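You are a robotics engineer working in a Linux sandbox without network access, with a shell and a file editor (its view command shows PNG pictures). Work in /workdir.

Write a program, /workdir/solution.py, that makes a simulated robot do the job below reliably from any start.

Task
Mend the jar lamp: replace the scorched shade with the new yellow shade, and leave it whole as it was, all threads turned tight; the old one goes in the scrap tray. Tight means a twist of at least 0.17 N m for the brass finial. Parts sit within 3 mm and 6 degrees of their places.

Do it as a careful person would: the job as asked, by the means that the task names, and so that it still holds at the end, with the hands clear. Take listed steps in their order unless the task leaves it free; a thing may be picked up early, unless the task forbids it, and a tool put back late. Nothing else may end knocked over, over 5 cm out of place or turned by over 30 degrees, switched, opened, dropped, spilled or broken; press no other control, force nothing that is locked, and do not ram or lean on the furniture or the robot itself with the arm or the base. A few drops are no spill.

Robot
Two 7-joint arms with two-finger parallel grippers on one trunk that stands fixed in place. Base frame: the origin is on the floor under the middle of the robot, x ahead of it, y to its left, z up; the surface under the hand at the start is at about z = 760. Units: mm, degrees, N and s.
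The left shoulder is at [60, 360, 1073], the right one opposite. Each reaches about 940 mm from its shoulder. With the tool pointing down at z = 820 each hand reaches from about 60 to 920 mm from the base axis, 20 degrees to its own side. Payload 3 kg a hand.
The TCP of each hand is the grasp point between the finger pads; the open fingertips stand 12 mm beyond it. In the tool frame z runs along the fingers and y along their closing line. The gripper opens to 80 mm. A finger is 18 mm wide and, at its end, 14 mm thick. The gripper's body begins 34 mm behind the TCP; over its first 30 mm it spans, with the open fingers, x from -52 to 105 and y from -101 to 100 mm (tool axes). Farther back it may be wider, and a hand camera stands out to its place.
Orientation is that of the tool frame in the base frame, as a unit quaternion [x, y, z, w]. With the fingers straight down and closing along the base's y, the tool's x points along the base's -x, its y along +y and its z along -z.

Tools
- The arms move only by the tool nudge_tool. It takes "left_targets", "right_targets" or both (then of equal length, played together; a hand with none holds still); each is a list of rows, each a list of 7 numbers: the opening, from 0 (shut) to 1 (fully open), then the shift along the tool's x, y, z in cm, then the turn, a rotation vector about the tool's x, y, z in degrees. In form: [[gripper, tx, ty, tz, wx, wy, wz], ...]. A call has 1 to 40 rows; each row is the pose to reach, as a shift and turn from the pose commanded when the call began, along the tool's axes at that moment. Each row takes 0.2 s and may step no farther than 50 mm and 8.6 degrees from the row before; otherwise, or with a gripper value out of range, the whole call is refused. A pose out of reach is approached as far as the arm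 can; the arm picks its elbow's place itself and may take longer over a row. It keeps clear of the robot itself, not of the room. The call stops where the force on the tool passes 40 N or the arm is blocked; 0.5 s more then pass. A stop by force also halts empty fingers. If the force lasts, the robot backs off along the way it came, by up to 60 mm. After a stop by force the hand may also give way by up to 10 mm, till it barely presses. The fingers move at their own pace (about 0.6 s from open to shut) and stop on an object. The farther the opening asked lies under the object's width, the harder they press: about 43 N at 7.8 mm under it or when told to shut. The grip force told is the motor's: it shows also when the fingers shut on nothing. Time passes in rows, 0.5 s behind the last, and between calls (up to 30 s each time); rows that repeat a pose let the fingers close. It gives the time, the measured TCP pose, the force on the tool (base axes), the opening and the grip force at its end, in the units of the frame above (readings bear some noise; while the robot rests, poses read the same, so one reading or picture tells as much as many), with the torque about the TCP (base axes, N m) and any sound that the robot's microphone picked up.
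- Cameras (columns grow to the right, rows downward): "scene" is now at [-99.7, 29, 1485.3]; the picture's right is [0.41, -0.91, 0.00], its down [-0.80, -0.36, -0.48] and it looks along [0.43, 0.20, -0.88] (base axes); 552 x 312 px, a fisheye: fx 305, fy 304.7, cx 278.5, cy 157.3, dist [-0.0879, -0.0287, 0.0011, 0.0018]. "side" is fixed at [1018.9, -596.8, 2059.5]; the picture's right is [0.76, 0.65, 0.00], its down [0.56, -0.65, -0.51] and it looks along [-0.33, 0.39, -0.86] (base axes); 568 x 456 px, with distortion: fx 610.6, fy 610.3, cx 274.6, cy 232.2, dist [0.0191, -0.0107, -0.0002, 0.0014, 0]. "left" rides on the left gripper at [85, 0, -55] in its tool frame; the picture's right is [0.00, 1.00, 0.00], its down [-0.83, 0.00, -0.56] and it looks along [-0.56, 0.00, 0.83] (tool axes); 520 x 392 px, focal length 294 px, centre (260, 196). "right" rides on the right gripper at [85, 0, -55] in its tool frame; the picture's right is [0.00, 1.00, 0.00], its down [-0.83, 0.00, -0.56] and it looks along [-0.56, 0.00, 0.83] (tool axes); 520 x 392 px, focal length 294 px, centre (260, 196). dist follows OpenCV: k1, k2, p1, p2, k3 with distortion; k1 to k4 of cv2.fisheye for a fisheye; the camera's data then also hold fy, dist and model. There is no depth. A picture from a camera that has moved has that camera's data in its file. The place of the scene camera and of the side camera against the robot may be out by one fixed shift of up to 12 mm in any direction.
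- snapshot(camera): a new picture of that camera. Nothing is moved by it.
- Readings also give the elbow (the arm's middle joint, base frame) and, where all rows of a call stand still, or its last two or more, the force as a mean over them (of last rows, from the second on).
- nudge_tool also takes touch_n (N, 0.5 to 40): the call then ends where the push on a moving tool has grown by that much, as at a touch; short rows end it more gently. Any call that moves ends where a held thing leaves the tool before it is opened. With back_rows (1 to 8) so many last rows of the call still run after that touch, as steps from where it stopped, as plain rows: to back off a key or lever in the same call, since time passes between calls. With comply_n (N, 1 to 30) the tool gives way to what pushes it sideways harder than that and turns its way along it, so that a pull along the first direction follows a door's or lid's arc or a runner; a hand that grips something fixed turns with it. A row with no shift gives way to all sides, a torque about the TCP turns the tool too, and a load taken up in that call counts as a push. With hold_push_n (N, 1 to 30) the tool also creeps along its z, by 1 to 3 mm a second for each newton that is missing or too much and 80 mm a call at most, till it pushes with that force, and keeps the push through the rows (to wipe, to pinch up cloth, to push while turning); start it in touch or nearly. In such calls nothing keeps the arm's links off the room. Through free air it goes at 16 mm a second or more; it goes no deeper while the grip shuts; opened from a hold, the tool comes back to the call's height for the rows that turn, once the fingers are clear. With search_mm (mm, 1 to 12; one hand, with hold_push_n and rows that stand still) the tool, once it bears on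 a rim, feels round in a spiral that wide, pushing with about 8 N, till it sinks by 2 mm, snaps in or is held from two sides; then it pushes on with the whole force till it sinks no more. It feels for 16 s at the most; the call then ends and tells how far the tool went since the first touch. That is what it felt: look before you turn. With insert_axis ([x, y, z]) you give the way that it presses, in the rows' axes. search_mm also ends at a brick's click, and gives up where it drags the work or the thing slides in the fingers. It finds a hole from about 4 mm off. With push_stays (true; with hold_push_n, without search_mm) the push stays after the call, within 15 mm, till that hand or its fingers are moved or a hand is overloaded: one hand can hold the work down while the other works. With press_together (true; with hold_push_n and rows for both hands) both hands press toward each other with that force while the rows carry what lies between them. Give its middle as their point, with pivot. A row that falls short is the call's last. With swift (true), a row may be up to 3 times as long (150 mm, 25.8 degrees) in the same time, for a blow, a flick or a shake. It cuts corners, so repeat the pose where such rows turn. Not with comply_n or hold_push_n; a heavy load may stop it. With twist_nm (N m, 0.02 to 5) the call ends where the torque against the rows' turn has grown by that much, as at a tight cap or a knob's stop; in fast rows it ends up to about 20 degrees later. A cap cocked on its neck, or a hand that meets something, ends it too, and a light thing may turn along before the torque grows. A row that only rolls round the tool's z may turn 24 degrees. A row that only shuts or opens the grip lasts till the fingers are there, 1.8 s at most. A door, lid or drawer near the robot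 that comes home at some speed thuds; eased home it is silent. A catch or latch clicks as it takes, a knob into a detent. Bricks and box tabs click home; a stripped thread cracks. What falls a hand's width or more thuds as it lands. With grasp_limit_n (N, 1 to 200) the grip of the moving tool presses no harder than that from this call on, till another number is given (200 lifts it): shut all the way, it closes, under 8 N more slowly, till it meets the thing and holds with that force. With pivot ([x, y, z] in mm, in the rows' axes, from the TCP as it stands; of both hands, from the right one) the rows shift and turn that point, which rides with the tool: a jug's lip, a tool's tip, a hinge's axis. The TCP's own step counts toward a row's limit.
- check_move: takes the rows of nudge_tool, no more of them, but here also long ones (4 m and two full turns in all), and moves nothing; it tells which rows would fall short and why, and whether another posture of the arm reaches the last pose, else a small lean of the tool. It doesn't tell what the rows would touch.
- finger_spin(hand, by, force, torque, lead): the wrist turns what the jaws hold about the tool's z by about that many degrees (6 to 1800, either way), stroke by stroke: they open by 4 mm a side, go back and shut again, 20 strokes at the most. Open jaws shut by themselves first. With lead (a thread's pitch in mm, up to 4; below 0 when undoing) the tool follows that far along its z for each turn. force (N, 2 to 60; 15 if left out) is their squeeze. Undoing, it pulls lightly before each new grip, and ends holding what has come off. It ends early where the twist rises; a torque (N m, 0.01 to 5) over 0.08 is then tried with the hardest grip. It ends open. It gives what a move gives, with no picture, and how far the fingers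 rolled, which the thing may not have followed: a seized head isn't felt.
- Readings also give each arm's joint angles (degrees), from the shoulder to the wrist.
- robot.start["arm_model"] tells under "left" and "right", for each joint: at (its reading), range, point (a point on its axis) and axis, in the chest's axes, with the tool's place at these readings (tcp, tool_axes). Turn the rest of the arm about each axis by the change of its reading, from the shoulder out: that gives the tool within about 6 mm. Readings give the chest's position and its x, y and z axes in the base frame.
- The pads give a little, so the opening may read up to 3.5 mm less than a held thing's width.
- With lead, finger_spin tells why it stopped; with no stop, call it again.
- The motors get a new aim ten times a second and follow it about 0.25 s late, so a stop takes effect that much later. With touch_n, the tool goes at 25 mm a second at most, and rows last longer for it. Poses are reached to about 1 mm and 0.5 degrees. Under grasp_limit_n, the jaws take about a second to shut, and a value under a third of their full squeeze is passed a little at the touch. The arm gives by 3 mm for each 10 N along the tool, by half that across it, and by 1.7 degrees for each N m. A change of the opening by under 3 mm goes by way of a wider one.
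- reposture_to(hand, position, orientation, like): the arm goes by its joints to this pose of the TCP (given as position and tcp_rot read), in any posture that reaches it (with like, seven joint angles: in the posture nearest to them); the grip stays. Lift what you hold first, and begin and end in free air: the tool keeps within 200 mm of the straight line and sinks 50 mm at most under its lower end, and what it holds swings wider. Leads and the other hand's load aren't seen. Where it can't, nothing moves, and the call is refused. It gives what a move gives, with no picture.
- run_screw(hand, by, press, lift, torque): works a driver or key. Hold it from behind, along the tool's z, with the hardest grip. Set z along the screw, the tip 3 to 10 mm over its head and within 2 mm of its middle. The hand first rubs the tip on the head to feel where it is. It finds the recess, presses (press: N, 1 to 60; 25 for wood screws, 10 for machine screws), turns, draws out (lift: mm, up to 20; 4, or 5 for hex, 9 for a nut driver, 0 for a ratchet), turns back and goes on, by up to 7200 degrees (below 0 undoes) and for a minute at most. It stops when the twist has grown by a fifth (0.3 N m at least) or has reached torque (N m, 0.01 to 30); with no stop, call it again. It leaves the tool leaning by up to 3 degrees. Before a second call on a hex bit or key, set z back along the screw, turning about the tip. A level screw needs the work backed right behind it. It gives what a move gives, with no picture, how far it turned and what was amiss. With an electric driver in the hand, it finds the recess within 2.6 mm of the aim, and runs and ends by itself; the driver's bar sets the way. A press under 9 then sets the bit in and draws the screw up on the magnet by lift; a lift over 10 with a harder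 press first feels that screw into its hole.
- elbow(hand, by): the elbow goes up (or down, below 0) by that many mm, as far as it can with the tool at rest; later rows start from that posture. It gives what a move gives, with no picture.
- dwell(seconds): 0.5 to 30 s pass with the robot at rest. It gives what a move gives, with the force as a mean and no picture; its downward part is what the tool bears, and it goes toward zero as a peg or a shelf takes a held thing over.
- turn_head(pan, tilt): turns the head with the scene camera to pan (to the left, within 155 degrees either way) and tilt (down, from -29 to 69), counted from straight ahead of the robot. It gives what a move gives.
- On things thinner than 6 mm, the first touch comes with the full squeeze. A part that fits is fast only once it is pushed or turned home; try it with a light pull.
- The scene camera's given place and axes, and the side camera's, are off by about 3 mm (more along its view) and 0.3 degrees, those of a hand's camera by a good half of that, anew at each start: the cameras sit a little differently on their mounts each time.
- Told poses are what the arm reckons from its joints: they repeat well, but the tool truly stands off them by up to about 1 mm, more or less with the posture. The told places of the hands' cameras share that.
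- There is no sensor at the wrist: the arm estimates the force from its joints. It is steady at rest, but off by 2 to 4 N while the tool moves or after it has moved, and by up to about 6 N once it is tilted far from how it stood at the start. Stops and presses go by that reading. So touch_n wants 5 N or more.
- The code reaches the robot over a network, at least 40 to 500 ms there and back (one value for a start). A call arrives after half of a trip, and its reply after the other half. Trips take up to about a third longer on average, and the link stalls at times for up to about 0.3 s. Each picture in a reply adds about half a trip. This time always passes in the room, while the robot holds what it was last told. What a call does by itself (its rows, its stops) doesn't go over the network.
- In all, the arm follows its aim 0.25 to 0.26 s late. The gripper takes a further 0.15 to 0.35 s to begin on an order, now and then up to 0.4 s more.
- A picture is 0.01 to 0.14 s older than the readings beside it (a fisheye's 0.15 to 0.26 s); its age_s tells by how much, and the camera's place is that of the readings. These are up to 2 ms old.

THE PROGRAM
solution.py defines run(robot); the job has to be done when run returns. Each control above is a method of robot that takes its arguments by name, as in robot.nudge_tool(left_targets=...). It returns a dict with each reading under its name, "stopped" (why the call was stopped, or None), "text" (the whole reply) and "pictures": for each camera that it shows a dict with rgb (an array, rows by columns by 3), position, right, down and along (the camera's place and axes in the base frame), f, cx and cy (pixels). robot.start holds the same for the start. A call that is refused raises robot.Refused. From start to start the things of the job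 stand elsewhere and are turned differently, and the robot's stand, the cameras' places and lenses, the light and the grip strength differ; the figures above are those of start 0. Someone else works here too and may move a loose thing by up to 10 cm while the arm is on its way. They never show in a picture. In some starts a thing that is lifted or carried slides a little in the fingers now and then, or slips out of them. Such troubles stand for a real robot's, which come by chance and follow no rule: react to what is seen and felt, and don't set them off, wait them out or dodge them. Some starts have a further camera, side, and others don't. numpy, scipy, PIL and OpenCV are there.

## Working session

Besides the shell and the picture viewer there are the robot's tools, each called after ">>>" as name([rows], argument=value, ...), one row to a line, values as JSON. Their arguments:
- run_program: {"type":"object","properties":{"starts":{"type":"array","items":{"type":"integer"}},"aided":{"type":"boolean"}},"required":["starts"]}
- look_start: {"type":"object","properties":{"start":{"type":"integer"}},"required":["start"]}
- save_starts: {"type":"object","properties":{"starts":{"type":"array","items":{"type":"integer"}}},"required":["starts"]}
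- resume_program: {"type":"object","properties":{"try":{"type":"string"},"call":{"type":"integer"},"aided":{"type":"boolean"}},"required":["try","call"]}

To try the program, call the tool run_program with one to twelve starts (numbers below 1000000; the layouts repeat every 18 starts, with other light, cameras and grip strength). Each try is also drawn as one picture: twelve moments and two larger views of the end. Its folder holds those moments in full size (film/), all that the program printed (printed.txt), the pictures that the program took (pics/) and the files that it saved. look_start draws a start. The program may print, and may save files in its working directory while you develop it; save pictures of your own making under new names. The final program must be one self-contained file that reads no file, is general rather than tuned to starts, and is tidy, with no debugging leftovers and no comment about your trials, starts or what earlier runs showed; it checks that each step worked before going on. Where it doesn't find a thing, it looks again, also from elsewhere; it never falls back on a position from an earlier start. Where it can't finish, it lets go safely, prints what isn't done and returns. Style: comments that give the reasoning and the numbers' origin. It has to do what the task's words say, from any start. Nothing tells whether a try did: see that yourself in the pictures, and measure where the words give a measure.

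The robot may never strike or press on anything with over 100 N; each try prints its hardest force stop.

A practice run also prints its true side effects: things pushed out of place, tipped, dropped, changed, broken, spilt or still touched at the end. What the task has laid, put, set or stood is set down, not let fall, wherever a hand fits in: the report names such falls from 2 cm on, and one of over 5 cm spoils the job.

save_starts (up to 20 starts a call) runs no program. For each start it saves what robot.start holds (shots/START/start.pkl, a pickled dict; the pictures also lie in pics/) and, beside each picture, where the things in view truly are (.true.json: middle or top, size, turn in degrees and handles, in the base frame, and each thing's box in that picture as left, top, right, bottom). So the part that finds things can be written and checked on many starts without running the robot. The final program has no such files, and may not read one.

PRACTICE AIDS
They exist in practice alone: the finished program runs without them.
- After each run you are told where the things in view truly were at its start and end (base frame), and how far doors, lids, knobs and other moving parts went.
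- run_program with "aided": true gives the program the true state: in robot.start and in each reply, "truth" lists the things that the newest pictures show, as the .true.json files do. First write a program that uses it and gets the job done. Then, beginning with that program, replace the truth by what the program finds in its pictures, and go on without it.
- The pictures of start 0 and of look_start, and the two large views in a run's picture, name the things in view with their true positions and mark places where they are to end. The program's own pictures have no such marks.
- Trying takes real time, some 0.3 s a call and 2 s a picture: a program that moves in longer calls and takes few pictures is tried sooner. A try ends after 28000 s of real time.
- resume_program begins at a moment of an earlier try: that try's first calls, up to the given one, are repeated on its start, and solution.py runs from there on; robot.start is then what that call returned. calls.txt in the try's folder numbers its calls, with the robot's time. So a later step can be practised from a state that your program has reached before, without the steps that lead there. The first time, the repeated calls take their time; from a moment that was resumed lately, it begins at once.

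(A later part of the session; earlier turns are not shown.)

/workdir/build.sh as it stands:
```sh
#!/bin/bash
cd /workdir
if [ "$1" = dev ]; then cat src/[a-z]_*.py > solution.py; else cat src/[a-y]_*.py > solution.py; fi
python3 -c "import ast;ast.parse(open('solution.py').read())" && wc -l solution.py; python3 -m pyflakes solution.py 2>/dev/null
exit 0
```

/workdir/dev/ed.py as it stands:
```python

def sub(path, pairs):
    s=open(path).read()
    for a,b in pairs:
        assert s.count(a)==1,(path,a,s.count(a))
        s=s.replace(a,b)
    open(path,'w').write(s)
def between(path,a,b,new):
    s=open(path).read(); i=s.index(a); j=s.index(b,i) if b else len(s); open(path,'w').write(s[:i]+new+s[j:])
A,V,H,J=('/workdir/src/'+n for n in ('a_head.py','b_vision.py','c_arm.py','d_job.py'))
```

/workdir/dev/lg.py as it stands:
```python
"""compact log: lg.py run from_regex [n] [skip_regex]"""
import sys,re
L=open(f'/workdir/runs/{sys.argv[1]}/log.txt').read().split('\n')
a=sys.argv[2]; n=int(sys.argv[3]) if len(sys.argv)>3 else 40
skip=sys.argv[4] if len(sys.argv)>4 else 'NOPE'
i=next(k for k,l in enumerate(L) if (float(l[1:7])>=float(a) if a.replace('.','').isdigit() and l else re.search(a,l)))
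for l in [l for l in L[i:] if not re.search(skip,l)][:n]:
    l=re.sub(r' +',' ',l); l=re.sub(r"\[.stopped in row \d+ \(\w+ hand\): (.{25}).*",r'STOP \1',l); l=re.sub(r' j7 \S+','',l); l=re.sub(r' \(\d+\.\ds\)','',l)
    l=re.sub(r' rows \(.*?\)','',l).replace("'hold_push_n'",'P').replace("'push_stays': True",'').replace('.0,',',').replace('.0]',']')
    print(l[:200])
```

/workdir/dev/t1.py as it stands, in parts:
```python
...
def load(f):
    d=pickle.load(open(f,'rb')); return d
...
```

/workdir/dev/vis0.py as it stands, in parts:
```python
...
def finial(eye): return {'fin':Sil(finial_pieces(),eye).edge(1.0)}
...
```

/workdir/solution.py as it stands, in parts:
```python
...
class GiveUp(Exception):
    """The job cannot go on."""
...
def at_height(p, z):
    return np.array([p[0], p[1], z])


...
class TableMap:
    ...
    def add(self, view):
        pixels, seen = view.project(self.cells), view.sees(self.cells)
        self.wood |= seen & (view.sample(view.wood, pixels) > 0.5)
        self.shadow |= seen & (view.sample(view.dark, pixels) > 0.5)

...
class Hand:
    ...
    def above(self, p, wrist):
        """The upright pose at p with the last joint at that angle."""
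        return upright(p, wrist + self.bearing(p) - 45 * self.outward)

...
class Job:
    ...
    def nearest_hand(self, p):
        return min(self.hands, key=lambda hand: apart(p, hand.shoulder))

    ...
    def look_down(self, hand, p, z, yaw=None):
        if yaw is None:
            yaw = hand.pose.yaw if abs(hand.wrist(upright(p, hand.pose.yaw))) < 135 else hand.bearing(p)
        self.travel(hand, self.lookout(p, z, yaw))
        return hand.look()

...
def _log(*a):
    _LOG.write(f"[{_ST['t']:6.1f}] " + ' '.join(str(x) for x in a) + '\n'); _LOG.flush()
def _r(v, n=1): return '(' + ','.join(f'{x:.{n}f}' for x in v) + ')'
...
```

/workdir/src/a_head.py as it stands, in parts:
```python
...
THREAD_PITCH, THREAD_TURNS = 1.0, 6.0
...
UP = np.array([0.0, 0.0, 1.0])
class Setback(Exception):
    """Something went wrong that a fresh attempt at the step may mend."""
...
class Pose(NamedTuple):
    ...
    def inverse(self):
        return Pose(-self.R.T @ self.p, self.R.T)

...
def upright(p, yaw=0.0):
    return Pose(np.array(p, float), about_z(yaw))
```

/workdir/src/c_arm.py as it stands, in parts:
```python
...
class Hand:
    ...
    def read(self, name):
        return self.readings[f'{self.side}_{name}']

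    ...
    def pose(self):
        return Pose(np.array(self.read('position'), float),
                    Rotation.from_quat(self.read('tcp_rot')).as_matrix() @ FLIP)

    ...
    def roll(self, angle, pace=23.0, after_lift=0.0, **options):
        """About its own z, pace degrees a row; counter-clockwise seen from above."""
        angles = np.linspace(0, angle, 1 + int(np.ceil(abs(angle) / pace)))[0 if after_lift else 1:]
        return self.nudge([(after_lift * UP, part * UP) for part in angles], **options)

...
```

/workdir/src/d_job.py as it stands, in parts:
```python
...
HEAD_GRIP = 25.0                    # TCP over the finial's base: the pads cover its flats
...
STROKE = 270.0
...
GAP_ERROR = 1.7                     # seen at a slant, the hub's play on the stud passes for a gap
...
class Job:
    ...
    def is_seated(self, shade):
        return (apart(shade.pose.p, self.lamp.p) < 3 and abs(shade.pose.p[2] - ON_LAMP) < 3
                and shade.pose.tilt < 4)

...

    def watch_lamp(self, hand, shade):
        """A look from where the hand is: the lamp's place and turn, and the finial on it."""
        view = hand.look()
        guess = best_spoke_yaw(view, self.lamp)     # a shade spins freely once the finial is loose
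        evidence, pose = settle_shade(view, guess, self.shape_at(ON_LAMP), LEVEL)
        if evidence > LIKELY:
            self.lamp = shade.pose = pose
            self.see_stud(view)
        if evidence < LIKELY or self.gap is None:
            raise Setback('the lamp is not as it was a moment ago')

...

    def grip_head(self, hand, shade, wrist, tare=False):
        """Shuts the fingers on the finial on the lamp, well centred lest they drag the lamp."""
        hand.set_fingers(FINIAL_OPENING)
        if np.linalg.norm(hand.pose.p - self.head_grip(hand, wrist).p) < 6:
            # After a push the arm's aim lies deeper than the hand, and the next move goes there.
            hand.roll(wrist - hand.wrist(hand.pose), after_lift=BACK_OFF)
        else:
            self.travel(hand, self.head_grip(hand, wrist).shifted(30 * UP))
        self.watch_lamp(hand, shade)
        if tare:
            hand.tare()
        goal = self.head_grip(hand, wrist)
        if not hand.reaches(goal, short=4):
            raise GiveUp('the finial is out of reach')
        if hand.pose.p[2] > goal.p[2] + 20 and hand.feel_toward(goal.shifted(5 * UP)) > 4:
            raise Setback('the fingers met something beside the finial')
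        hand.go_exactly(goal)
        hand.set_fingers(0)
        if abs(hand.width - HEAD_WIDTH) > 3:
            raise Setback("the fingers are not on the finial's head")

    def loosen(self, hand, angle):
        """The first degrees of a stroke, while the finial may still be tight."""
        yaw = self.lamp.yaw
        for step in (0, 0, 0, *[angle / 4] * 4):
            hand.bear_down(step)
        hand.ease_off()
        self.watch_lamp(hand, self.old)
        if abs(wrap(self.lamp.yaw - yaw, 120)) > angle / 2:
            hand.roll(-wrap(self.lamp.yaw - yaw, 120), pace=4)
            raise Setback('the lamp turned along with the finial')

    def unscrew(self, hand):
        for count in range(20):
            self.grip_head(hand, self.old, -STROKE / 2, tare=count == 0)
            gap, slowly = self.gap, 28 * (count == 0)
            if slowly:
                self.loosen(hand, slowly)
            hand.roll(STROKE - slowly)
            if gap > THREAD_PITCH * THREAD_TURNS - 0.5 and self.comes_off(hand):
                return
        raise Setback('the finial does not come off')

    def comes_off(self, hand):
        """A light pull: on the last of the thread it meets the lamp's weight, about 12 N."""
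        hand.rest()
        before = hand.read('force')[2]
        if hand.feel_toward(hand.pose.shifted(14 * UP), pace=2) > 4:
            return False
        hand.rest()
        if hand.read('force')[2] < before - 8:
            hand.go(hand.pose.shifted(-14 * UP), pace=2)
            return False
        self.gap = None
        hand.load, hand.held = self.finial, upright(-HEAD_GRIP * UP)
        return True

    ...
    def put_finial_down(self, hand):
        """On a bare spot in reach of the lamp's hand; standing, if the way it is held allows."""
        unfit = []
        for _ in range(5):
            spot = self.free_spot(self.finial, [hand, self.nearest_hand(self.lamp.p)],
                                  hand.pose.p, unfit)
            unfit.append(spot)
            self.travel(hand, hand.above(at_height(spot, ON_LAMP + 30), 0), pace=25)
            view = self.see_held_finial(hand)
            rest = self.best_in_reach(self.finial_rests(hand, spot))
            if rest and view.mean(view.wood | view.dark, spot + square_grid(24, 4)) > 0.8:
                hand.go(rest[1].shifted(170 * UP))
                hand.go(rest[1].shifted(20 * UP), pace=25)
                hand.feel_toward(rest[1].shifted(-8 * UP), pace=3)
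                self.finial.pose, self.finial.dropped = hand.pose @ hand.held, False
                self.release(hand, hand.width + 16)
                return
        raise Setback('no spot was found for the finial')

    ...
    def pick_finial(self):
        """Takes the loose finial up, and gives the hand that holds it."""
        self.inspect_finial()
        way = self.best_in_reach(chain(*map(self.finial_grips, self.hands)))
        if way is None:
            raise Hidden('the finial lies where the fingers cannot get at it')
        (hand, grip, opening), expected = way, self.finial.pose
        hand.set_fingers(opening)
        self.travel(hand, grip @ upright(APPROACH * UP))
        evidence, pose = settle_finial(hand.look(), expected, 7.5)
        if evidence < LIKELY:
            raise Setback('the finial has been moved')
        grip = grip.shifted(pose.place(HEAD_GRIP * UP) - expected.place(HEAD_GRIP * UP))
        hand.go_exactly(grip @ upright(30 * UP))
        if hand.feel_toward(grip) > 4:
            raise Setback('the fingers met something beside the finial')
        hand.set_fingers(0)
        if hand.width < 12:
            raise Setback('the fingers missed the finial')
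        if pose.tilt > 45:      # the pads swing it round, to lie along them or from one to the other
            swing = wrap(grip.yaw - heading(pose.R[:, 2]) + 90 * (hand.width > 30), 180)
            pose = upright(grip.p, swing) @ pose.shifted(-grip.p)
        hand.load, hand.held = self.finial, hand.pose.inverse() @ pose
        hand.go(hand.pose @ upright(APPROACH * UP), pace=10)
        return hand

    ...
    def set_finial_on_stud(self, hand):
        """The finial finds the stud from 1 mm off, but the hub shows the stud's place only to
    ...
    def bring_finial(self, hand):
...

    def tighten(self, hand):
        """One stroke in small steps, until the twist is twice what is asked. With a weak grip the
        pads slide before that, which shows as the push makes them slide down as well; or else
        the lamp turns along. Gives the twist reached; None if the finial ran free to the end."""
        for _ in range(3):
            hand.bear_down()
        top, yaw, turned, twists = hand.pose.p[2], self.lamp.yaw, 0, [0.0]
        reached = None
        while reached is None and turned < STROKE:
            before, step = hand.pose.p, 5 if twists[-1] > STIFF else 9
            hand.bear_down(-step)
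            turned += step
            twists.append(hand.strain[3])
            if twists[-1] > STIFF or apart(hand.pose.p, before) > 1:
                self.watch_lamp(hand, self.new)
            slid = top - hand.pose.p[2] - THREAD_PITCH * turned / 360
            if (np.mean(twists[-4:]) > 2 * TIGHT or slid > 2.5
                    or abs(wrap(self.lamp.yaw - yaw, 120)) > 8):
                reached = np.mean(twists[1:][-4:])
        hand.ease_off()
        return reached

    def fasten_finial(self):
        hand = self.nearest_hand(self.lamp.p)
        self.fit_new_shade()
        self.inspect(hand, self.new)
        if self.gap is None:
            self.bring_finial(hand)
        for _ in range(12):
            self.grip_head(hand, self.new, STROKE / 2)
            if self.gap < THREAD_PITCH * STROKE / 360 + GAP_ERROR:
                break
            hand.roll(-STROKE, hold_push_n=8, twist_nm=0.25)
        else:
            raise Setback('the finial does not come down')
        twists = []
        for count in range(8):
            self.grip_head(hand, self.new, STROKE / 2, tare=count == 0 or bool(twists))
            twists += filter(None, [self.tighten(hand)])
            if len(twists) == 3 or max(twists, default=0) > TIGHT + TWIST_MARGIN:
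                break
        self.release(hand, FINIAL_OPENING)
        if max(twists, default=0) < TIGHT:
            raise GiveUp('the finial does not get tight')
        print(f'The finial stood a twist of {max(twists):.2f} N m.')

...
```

```bash
cd /workdir && for f in $(grep -l "has left the fingers\|left the tool" runs/*/log.txt); do if ! grep -q FAULT $f; then echo "== $f"; n=$(grep -n "left the tool\|has left the fingers" $f | head -1 | cut -d: -f1); sed -n "$((n-7)),$((n+3))p" $f | sed -E 's/ +/ /g; s/ j7 \S+//; s/ F \(.*\) Tz \S+//' | cut -c1-200; fi; done 2>/dev/null | head -90; ls runs | wc -l
```

```text
== runs/019_start0/log.txt
[ 307.9] #216 r 1 rows (0.5,0.0,0.0,-0.1,-0.0,0.2,-0.2) -> (523.9,180.0,814.1) yaw 4.5 tilt 0.4 w 40.0 0.0 
[ 309.9] #217 r 7 rows (0.5,-0.1,-0.0,3.0,-0.2,-0.4,0.3) {'touch_n': 6.0} -> (525.6,179.6,784.2) yaw 4.5 tilt 0.3 w 40.0 0.1 
[ 311.1] #218 r 1 rows (0.0,0.0,0.0,0.0,0.0,0.0,0.0) -> (525.5,179.6,784.1) yaw 4.5 tilt 0.3 w 24.0 42.9 
[ 311.1] TRUTH brass finial ([525.0, 180.0, 778.0], -176.0, 0)
[ 312.2] #219 r 3 rows (0.0,0.0,-0.0,-3.0,0.0,-0.0,-0.0) -> (525.5,179.4,814.4) yaw 4.5 tilt 0.3 w 24.0 42.8 
[ 312.2] TRUTH brass finial ([525.0, 179.0, 808.0], -176.0, 0)
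[ 312.2] >> set_finial_on_stud right
[ 314.4] #220 r 9 rows (0.0,-0.0,0.1,-20.1,0.0,0.0,0.0) -> (525.6,179.8,962.0) yaw 4.5 tilt 0.5 w 0.0 33.2 ['stopped in row 8 (right hand): the held thing left the tool; the commanded pose is now the 
[ 314.4] TRUTH brass finial ([564.0, 252.0, 773.0], 167.0, 91)
[ 314.4] !! set_finial_on_stud Setback the finial has left the fingers
[ 314.4] !! fasten_finial Setback the finial has left the fingers
== runs/019_start12/log.txt
[ 313.7] settle_shade 0.89 (701.7,235.1,849.6) yaw -53.5 tilt 0.7 (0.1s)
[ 315.4] #176 l 1 rows (0.3,0.1,0.0,2.3,-0.1,-0.1,-0.4) -> (728.8,198.2,867.5) yaw -53.5 tilt 0.1 w 24.2 0.0 
[ 317.3] #177 l 5 rows (0.3,0.1,0.0,2.3,0.1,-0.1,-0.0) {'touch_n': 6.0} -> (728.6,199.8,843.5) yaw -53.5 tilt 0.2 w 24.2 0.1 
[ 318.7] #178 l 1 rows (0.0,0.0,0.0,0.0,0.0,0.0,0.0) -> (728.6,199.8,843.7) yaw -53.5 tilt 0.2 w 2.9 32.1 
[ 318.7] TRUTH yellow shade ([703.0, 234.0, 805.0], -24.0, 0)
[ 320.5] #179 l 5 rows (0.0,0.0,0.0,-2.0,0.0,0.0,0.0) -> (728.2,199.8,863.7) yaw -53.4 tilt 0.1 w 0.0 24.3 
[ 320.5] TRUTH yellow shade ([707.0, 228.0, 805.0], -23.0, 0)
[ 320.5] !! pick_shade Setback the yellow shade has left the fingers
[ 320.5] !! fetch_shade Setback the yellow shade has left the fingers
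[ 320.5] !! fit_new_shade Setback the yellow shade has left the fingers
[ 320.5] >> put_down
== runs/020_start6/log.txt
[ 168.3] TRUTH scorched shade ([585.0, 36.0, 890.0], -159.0, 0)
[ 169.6] >> put_finial_down left
[ 169.6] >> free_spot finial 
[ 169.6] spot (470.0,-155.0,760.0)
[ 170.8] #107 l 2 rows (0.0,0.0,0.0,-4.3,0.0,0.0,0.0) -> (586.1,37.1,1015.4) yaw 58.3 tilt 0.3 w 0.0 31.7 ['heard: thud']
[ 170.8] TRUTH brass finial ([677.0, 65.0, 783.0], 126.0, 96)
[ 170.8] TRUTH scorched shade ([585.0, 37.0, 890.0], -160.0, 1)
[ 170.8] !! put_finial_down Setback the finial has left the fingers
[ 170.8] !! take_finial_off Setback the finial has left the fingers
[ 170.8] >> put_down
[ 170.8] >> take_finial_off
== runs/023_start0/log.txt
[ 162.0] TRUTH blue jar lamp ([601.0, -42.0, 849.0], -102.0, 0)
[ 162.0] TRUTH brass finial ([602.0, -43.0, 964.0], 166.0, 0)
[ 163.1] >> put_finial_down right
[ 163.1] >> free_spot finial 
[ 163.1] spot (525.0,175.0,760.0)
[ 164.2] #116 r 2 rows (0.0,0.0,0.0,-4.3,0.0,0.0,0.0) -> (601.0,-42.9,1015.4) yaw -149.6 tilt 0.0 w 14.5 0.1 
[ 164.2] TRUTH brass finial ([607.0, -52.0, 948.0], 175.0, 44)
[ 165.3] #117 r 10 rows (0.0,4.5,-22.6,0.0,0.0,0.0,-18.6) -> (589.0,-11.6,1015.1) yaw -147.1 tilt 0.2 w 0.0 33.5 ['stopped in row 3 (right hand): the held thing left the tool; the commanded pose is no
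[ 165.3] TRUTH brass finial ([635.0, -105.0, 773.0], -150.0, 91)
[ 165.3] TRUTH scorched shade ([601.0, -43.0, 890.0], -102.0, 0)
[ 165.3] TRUTH tucking tool ([836.0, 219.0, 765.0], -65.0, 0)
== runs/024_start101/log.txt
[ 302.1] #183 l 10 rows (0.0,-0.0,0.0,2.8,-0.2,0.3,-0.1) {'touch_n': 6.0} -> (725.3,579.8,799.3) yaw 78.2 tilt 0.2 w 22.9 37.3 ["stopped in row 5 (left hand): the force on the tool changed by as much 
[ 302.1] TRUTH brass finial ([725.0, 581.0, 778.0], -165.0, 0)
[ 303.6] #184 l 8 rows (0.0,-0.0,0.0,2.2,-0.1,0.2,-0.1) {'touch_n': 6.0} -> (725.0,579.8,799.3) yaw 78.2 tilt 0.2 w 22.9 37.3 ["stopped in row 3 (left hand): the force on the tool changed by as much a
[ 303.6] >> free_spot finial 
[ 303.6] spot (790.0,190.0,760.0)
[ 306.3] #185 l 9 rows (0.0,-0.1,0.0,-21.6,-0.0,0.0,-0.0) -> (725.6,580.2,1015.2) yaw 78.4 tilt 0.3 w 22.9 37.1 
[ 306.3] TRUTH brass finial ([725.0, 581.0, 993.0], -165.0, 1)
[ 309.6] #186 l 16 rows (0.0,36.9,-14.2,-0.1,0.3,-0.0,31.5) -> (768.4,317.1,1015.3) yaw 57.0 tilt 0.5 w 0.0 28.8 ['heard: thud', 'stopped in row 13 (left hand): the held thing left the tool; the comma
[ 309.6] TRUTH brass finial ([897.0, 239.0, 775.0], -168.0, 64)
[ 309.6] TRUTH tucking tool ([835.0, 319.0, 765.0], -65.0, 0)
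[ 309.6] TRUTH kit box lid ([1122.0, 311.0, 914.0], None, None)
74
```

```bash
cd /workdir && cat > /tmp/e.py <<'E'
exec(open('dev/ed.py').read())
sub(J,[
('''    def watch_lamp(self, hand, shade):
        """A look from where the hand is: the lamp's place and turn, and the finial on it."""
''','''    def watch_lamp(self, hand):
        """A look from where the hand is: the lamp's place and turn, and the finial on it."""
        shade = self.new if self.is_seated(self.new) else self.old
'''),
('def grip_head(self, hand, shade, wrist, tare=False):','def grip_head(self, hand, wrist, tare=False):'),
('''        self.watch_lamp(hand, shade)
''','''        self.watch_lamp(hand)
'''),
('self.watch_lamp(hand, self.old)','self.watch_lamp(hand)'),
('self.watch_lamp(hand, self.new)','self.watch_lamp(hand)'),
('''            self.grip_head(hand, self.old, -STROKE / 2, tare=count == 0)
            gap, slowly = self.gap, 28 * (count == 0)
            if slowly:
                self.loosen(hand, slowly)
''','''            self.grip_head(hand, -STROKE / 2, tare=count == 0)
            # One that has fallen onto the stud is not threaded, and may bind when it is turned.
            if self.finial.dropped and self.comes_off(hand):
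                return
            gap, slowly = self.gap, 28 * (count == 0)
            if slowly:
                self.loosen(hand, slowly)
'''),
('''        self.gap = None
        hand.load, hand.held = self.finial, upright(-HEAD_GRIP * UP)
''','''        self.gap, self.finial.dropped = None, False
        hand.load, hand.held = self.finial, upright(-HEAD_GRIP * UP)
'''),
('''                self.finial.pose, self.finial.dropped = hand.pose @ hand.held, False
''','''                self.finial.pose = hand.pose @ hand.held
'''),
('''        hand.load, hand.held = self.finial, hand.pose.inverse() @ pose
''','''        hand.load, hand.held, self.finial.dropped = self.finial, hand.pose.inverse() @ pose, False
'''),
('''        if self.gap is None:
            self.bring_finial(hand)
        for _ in range(12):
            self.grip_head(hand, self.new, STROKE / 2)
            if self.gap < THREAD_PITCH * STROKE / 360 + GAP_ERROR:
                break
            hand.roll(-STROKE, hold_push_n=8, twist_nm=0.25)
        else:
            raise Setback('the finial does not come down')
        twists = []
        for count in range(8):
            self.grip_head(hand, self.new, STROKE / 2, tare=count == 0 or bool(twists))
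            twists += filter(None, [self.tighten(hand)])
''','''        if self.gap is None:
            self.bring_finial(hand)
        elif self.finial.dropped:
            self.unscrew(hand)
            self.set_finial_on_stud(hand)
        self.screw_down(hand)
        twists = []
        for count in range(8):
            self.grip_head(hand, STROKE / 2, tare=count == 0 or bool(twists))
            reached = self.tighten(hand)
            if reached is not None:
                twists.append(reached)
'''),
('''    def tighten(self, hand):''','''    def screw_down(self, hand):
        """Whole strokes, for as long as they cannot bring the finial down onto the hub."""
        for _ in range(12):
            self.grip_head(hand, STROKE / 2)
            if self.gap < THREAD_PITCH * STROKE / 360 + GAP_ERROR:
                return
            hand.roll(-STROKE, hold_push_n=8, twist_nm=0.25)
        self.finial.dropped = True          # so it is taken off and set on afresh
        raise Setback('the finial does not come down')

    def tighten(self, hand):'''),
])
E
python3 /tmp/e.py; grep -n "grip_head(hand" src/d_job.py; python3 dev/lg.py 025_start200 'tighten' 0; awk '/>> grip_head/{print}' runs/025_start202/log.txt | tail -12; python3 dev/lg.py 025_start202 '>> fasten_finial' 400 'TRUTH|settle|snap|rows \(0.0,0.0,0.0,0.0,0.0,0.0,0.0\)' | grep -A3 "grip_head" | tail -30 | cut -c1-150
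```

```text
460:            self.grip_head(hand, -STROKE / 2, tare=count == 0)
661:            self.grip_head(hand, STROKE / 2)
702:            self.grip_head(hand, STROKE / 2, tare=count == 0 or bool(twists))
[ 360.7] >> grip_head left yellow shade 
[ 374.4] >> grip_head left yellow shade 
[ 386.1] >> grip_head left yellow shade 
[ 399.4] >> grip_head left yellow shade 
[ 412.7] >> grip_head left yellow shade 
[ 426.1] >> grip_head left yellow shade 
[ 438.6] >> grip_head left yellow shade 
[ 452.6] >> grip_head left yellow shade 
[ 466.7] >> grip_head left yellow shade 
[ 475.6] >> grip_head left yellow shade 
[ 541.3] >> grip_head left yellow shade 
[ 595.5] >> grip_head left yellow shade 
--
[ 438.6] >> grip_head left yellow shade 
[ 439.7] #290 l 1 -> (637.3,216,954.8) yaw 25.0 tilt 0.2 F (-0.2,1.8,1.1) Tz 0.21 w 39.7 0.2 
[ 441.2] #291 l 4 -> (637,216.1,965.4) yaw 76.4 tilt 0.3 F (-0.4,1.5,0.8) Tz 0.12 w 39.7 0.0 
[ 441.2] >> watch_lamp left yellow shade
--
[ 452.6] >> grip_head left yellow shade 
[ 454.1] #299 l 1 -> (636.7,215.7,954.4) yaw 166.1 tilt 0.1 F (0.9,-0.4,0.5) Tz 0.22 w 39.7 0.1 
[ 457.4] #300 l 13 -> (636.4,215.8,961.4) yaw 76.4 tilt 0.1 F (2.5,0.2,0.9) Tz 0.12 w 39.7 0.1 
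[ 457.4] >> watch_lamp left yellow shade
--
[ 466.7] >> grip_head left yellow shade 
[ 468.4] #306 l 1 -> (636.8,216,953.5) yaw 166.3 tilt 0.3 F (0.6,0.7,0.0) Tz 0.34 w 39.7 0.1 
[ 471.8] #307 l 13 -> (637.2,216.1,961.8) yaw 76.4 tilt 0.3 F (0.8,-0.1,-0.2) Tz 0.25 w 39.7 0.0 
[ 471.8] >> watch_lamp left yellow shade
--
[ 475.6] >> grip_head left yellow shade 
[ 476.9] #312 l 1 -> (636.6,215.4,953.6) yaw 75.8 tilt 0.3 F (1.3,1.2,0.7) Tz 0.16 w 39.7 0.0 
[ 478.1] #313 l 2 -> (636.6,215.5,964.5) yaw 76.4 tilt 0.3 F (1.6,3.4,0.4) Tz 0.29 w 39.7 0.0 
[ 478.1] >> watch_lamp left yellow shade
--
[ 541.3] >> grip_head left yellow shade 
[ 543.5] #367 l 1 -> (636.3,216,952.5) yaw 165.1 tilt 0.5 F (2.3,-0.6,-1.1) Tz 0.2 w 39.7 0.1 
[ 546.8] #368 l 13 -> (634,216.1,962.2) yaw 76.5 tilt 0.3 F (0.6,0.4,0.4) Tz 0.18 w 39.7 0.0 
[ 546.8] >> watch_lamp left yellow shade
--
[ 595.5] >> grip_head left yellow shade 
[ 597.2] #407 l 1 -> (634.2,215.8,951.4) yaw 165.6 tilt 0.3 F (-0.4,3.5,1.0) Tz 0.34 w 39.7 0.1 
[ 600.5] #408 l 13 -> (634.3,215.3,962.2) yaw 76.4 tilt 0.1 F (-0.2,-1.8,0.3) Tz 0.3 w 39.7 0.1 
[ 600.5] >> watch_lamp left yellow shade
```

```bash
cd /workdir && cat > dev/fault.py <<'E'

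# fault injection (practice only): FAULTS(rng) -> {(part name, carry number, nudge number): (share of the rows, kick in mm)}
_call = Hand.call; _F = {'carry': {}, 'k': 0, 'last': None}
def _fcall(self, control, **arguments):
    if 'plan' not in _F:
        _F['rng'] = np.random.default_rng(int(np.asarray(self.robot.start['pictures']['left']['rgb'], int).sum()))
        _F['plan'] = FAULTS(_F['rng']); print('faults', _F['plan'])
    _F.setdefault('hands', set()).add(self)
    if all(h.load is None for h in _F['hands']): _F['last'] = None
    key = self.side + '_targets'
    if self.load is not None and key in arguments:
        if _F['last'] is not self.load:
            _F['last'] = self.load; _F['k'] = 0; _F['carry'][self.load.name] = _F['carry'].get(self.load.name, 0) + 1
        _F['k'] += 1
        fault = _F['plan'].get((self.load.name, _F['carry'][self.load.name], _F['k']))
        if fault:
            rows = [list(r) for r in arguments[key]]; j = min(int(fault[0] * len(rows)), len(rows) - 1)
            a = _F['rng'].uniform(0, 6.283); kick = np.array([np.cos(a), np.sin(a)]) * fault[1] / 10
            rows = (rows + [list(rows[-1]) for _ in range(3)])[:j + 4]
            for i, r in enumerate(rows[j:]):
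                r[0] = (self.width + 20) / 80
                r[1] += kick[0] * min(i, 2) / 2; r[2] += kick[1] * min(i, 2) / 2
            _log('FAULT', self.load.name, _r(self.pose.p), j, len(rows))
            self.robot.nudge_tool(**{key: rows})
            self.robot.dwell(seconds=1.0)
            self.robot.nudge_tool(**{key: [[0, 0, 0, 0, 0, 0, 0]]})
            return _call(self, self.robot.dwell, seconds=0.5)
    return _call(self, control, **arguments)
Hand.call = _fcall
E
./build.sh dev; cat dev/fault.py >> solution.py; cat >> solution.py <<'E'
def FAULTS(rng):
    k = int(rng.integers(2, 4))
    old = {('scorched shade', 1, k): (round(rng.uniform(0, 1), 2), int(rng.uniform(5, 25)))}
    k = int(rng.choice([2, 3, 3, 4]))
    new = {('yellow shade', 1, k): (round(rng.uniform(0, 1), 2), int(rng.uniform(5, 25)))}
    return {**old, **new}
_put_down = Job.put_down
def _pd(self):
    _put_down(self)
    for shade in (self.old, self.new):
        if shade.dropped:
            shade.dropped = False
            hand = self.nearest_hand(shade.pose.p); p = at_height(shade.pose.p, 880)
            _ST['tag'] = 'drop ' + shade.name
            for z, w in ((1130, -70), (1130, 70), (1250, 0)):
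                self.look_down(hand, p, z, hand.above(p, w).yaw)
            _ST['tag'] = None
            t = _T[shade.name]; print('DROPPED', shade.name, t['key'], 'lamp', _r(self.lamp.p, 0), 'tray', _r(self.tray.p, 0))
            if t['tilt'] > 3: raise GiveUp('experiment')
Job.put_down = _pd
E
```

```text
1712 solution.py
```

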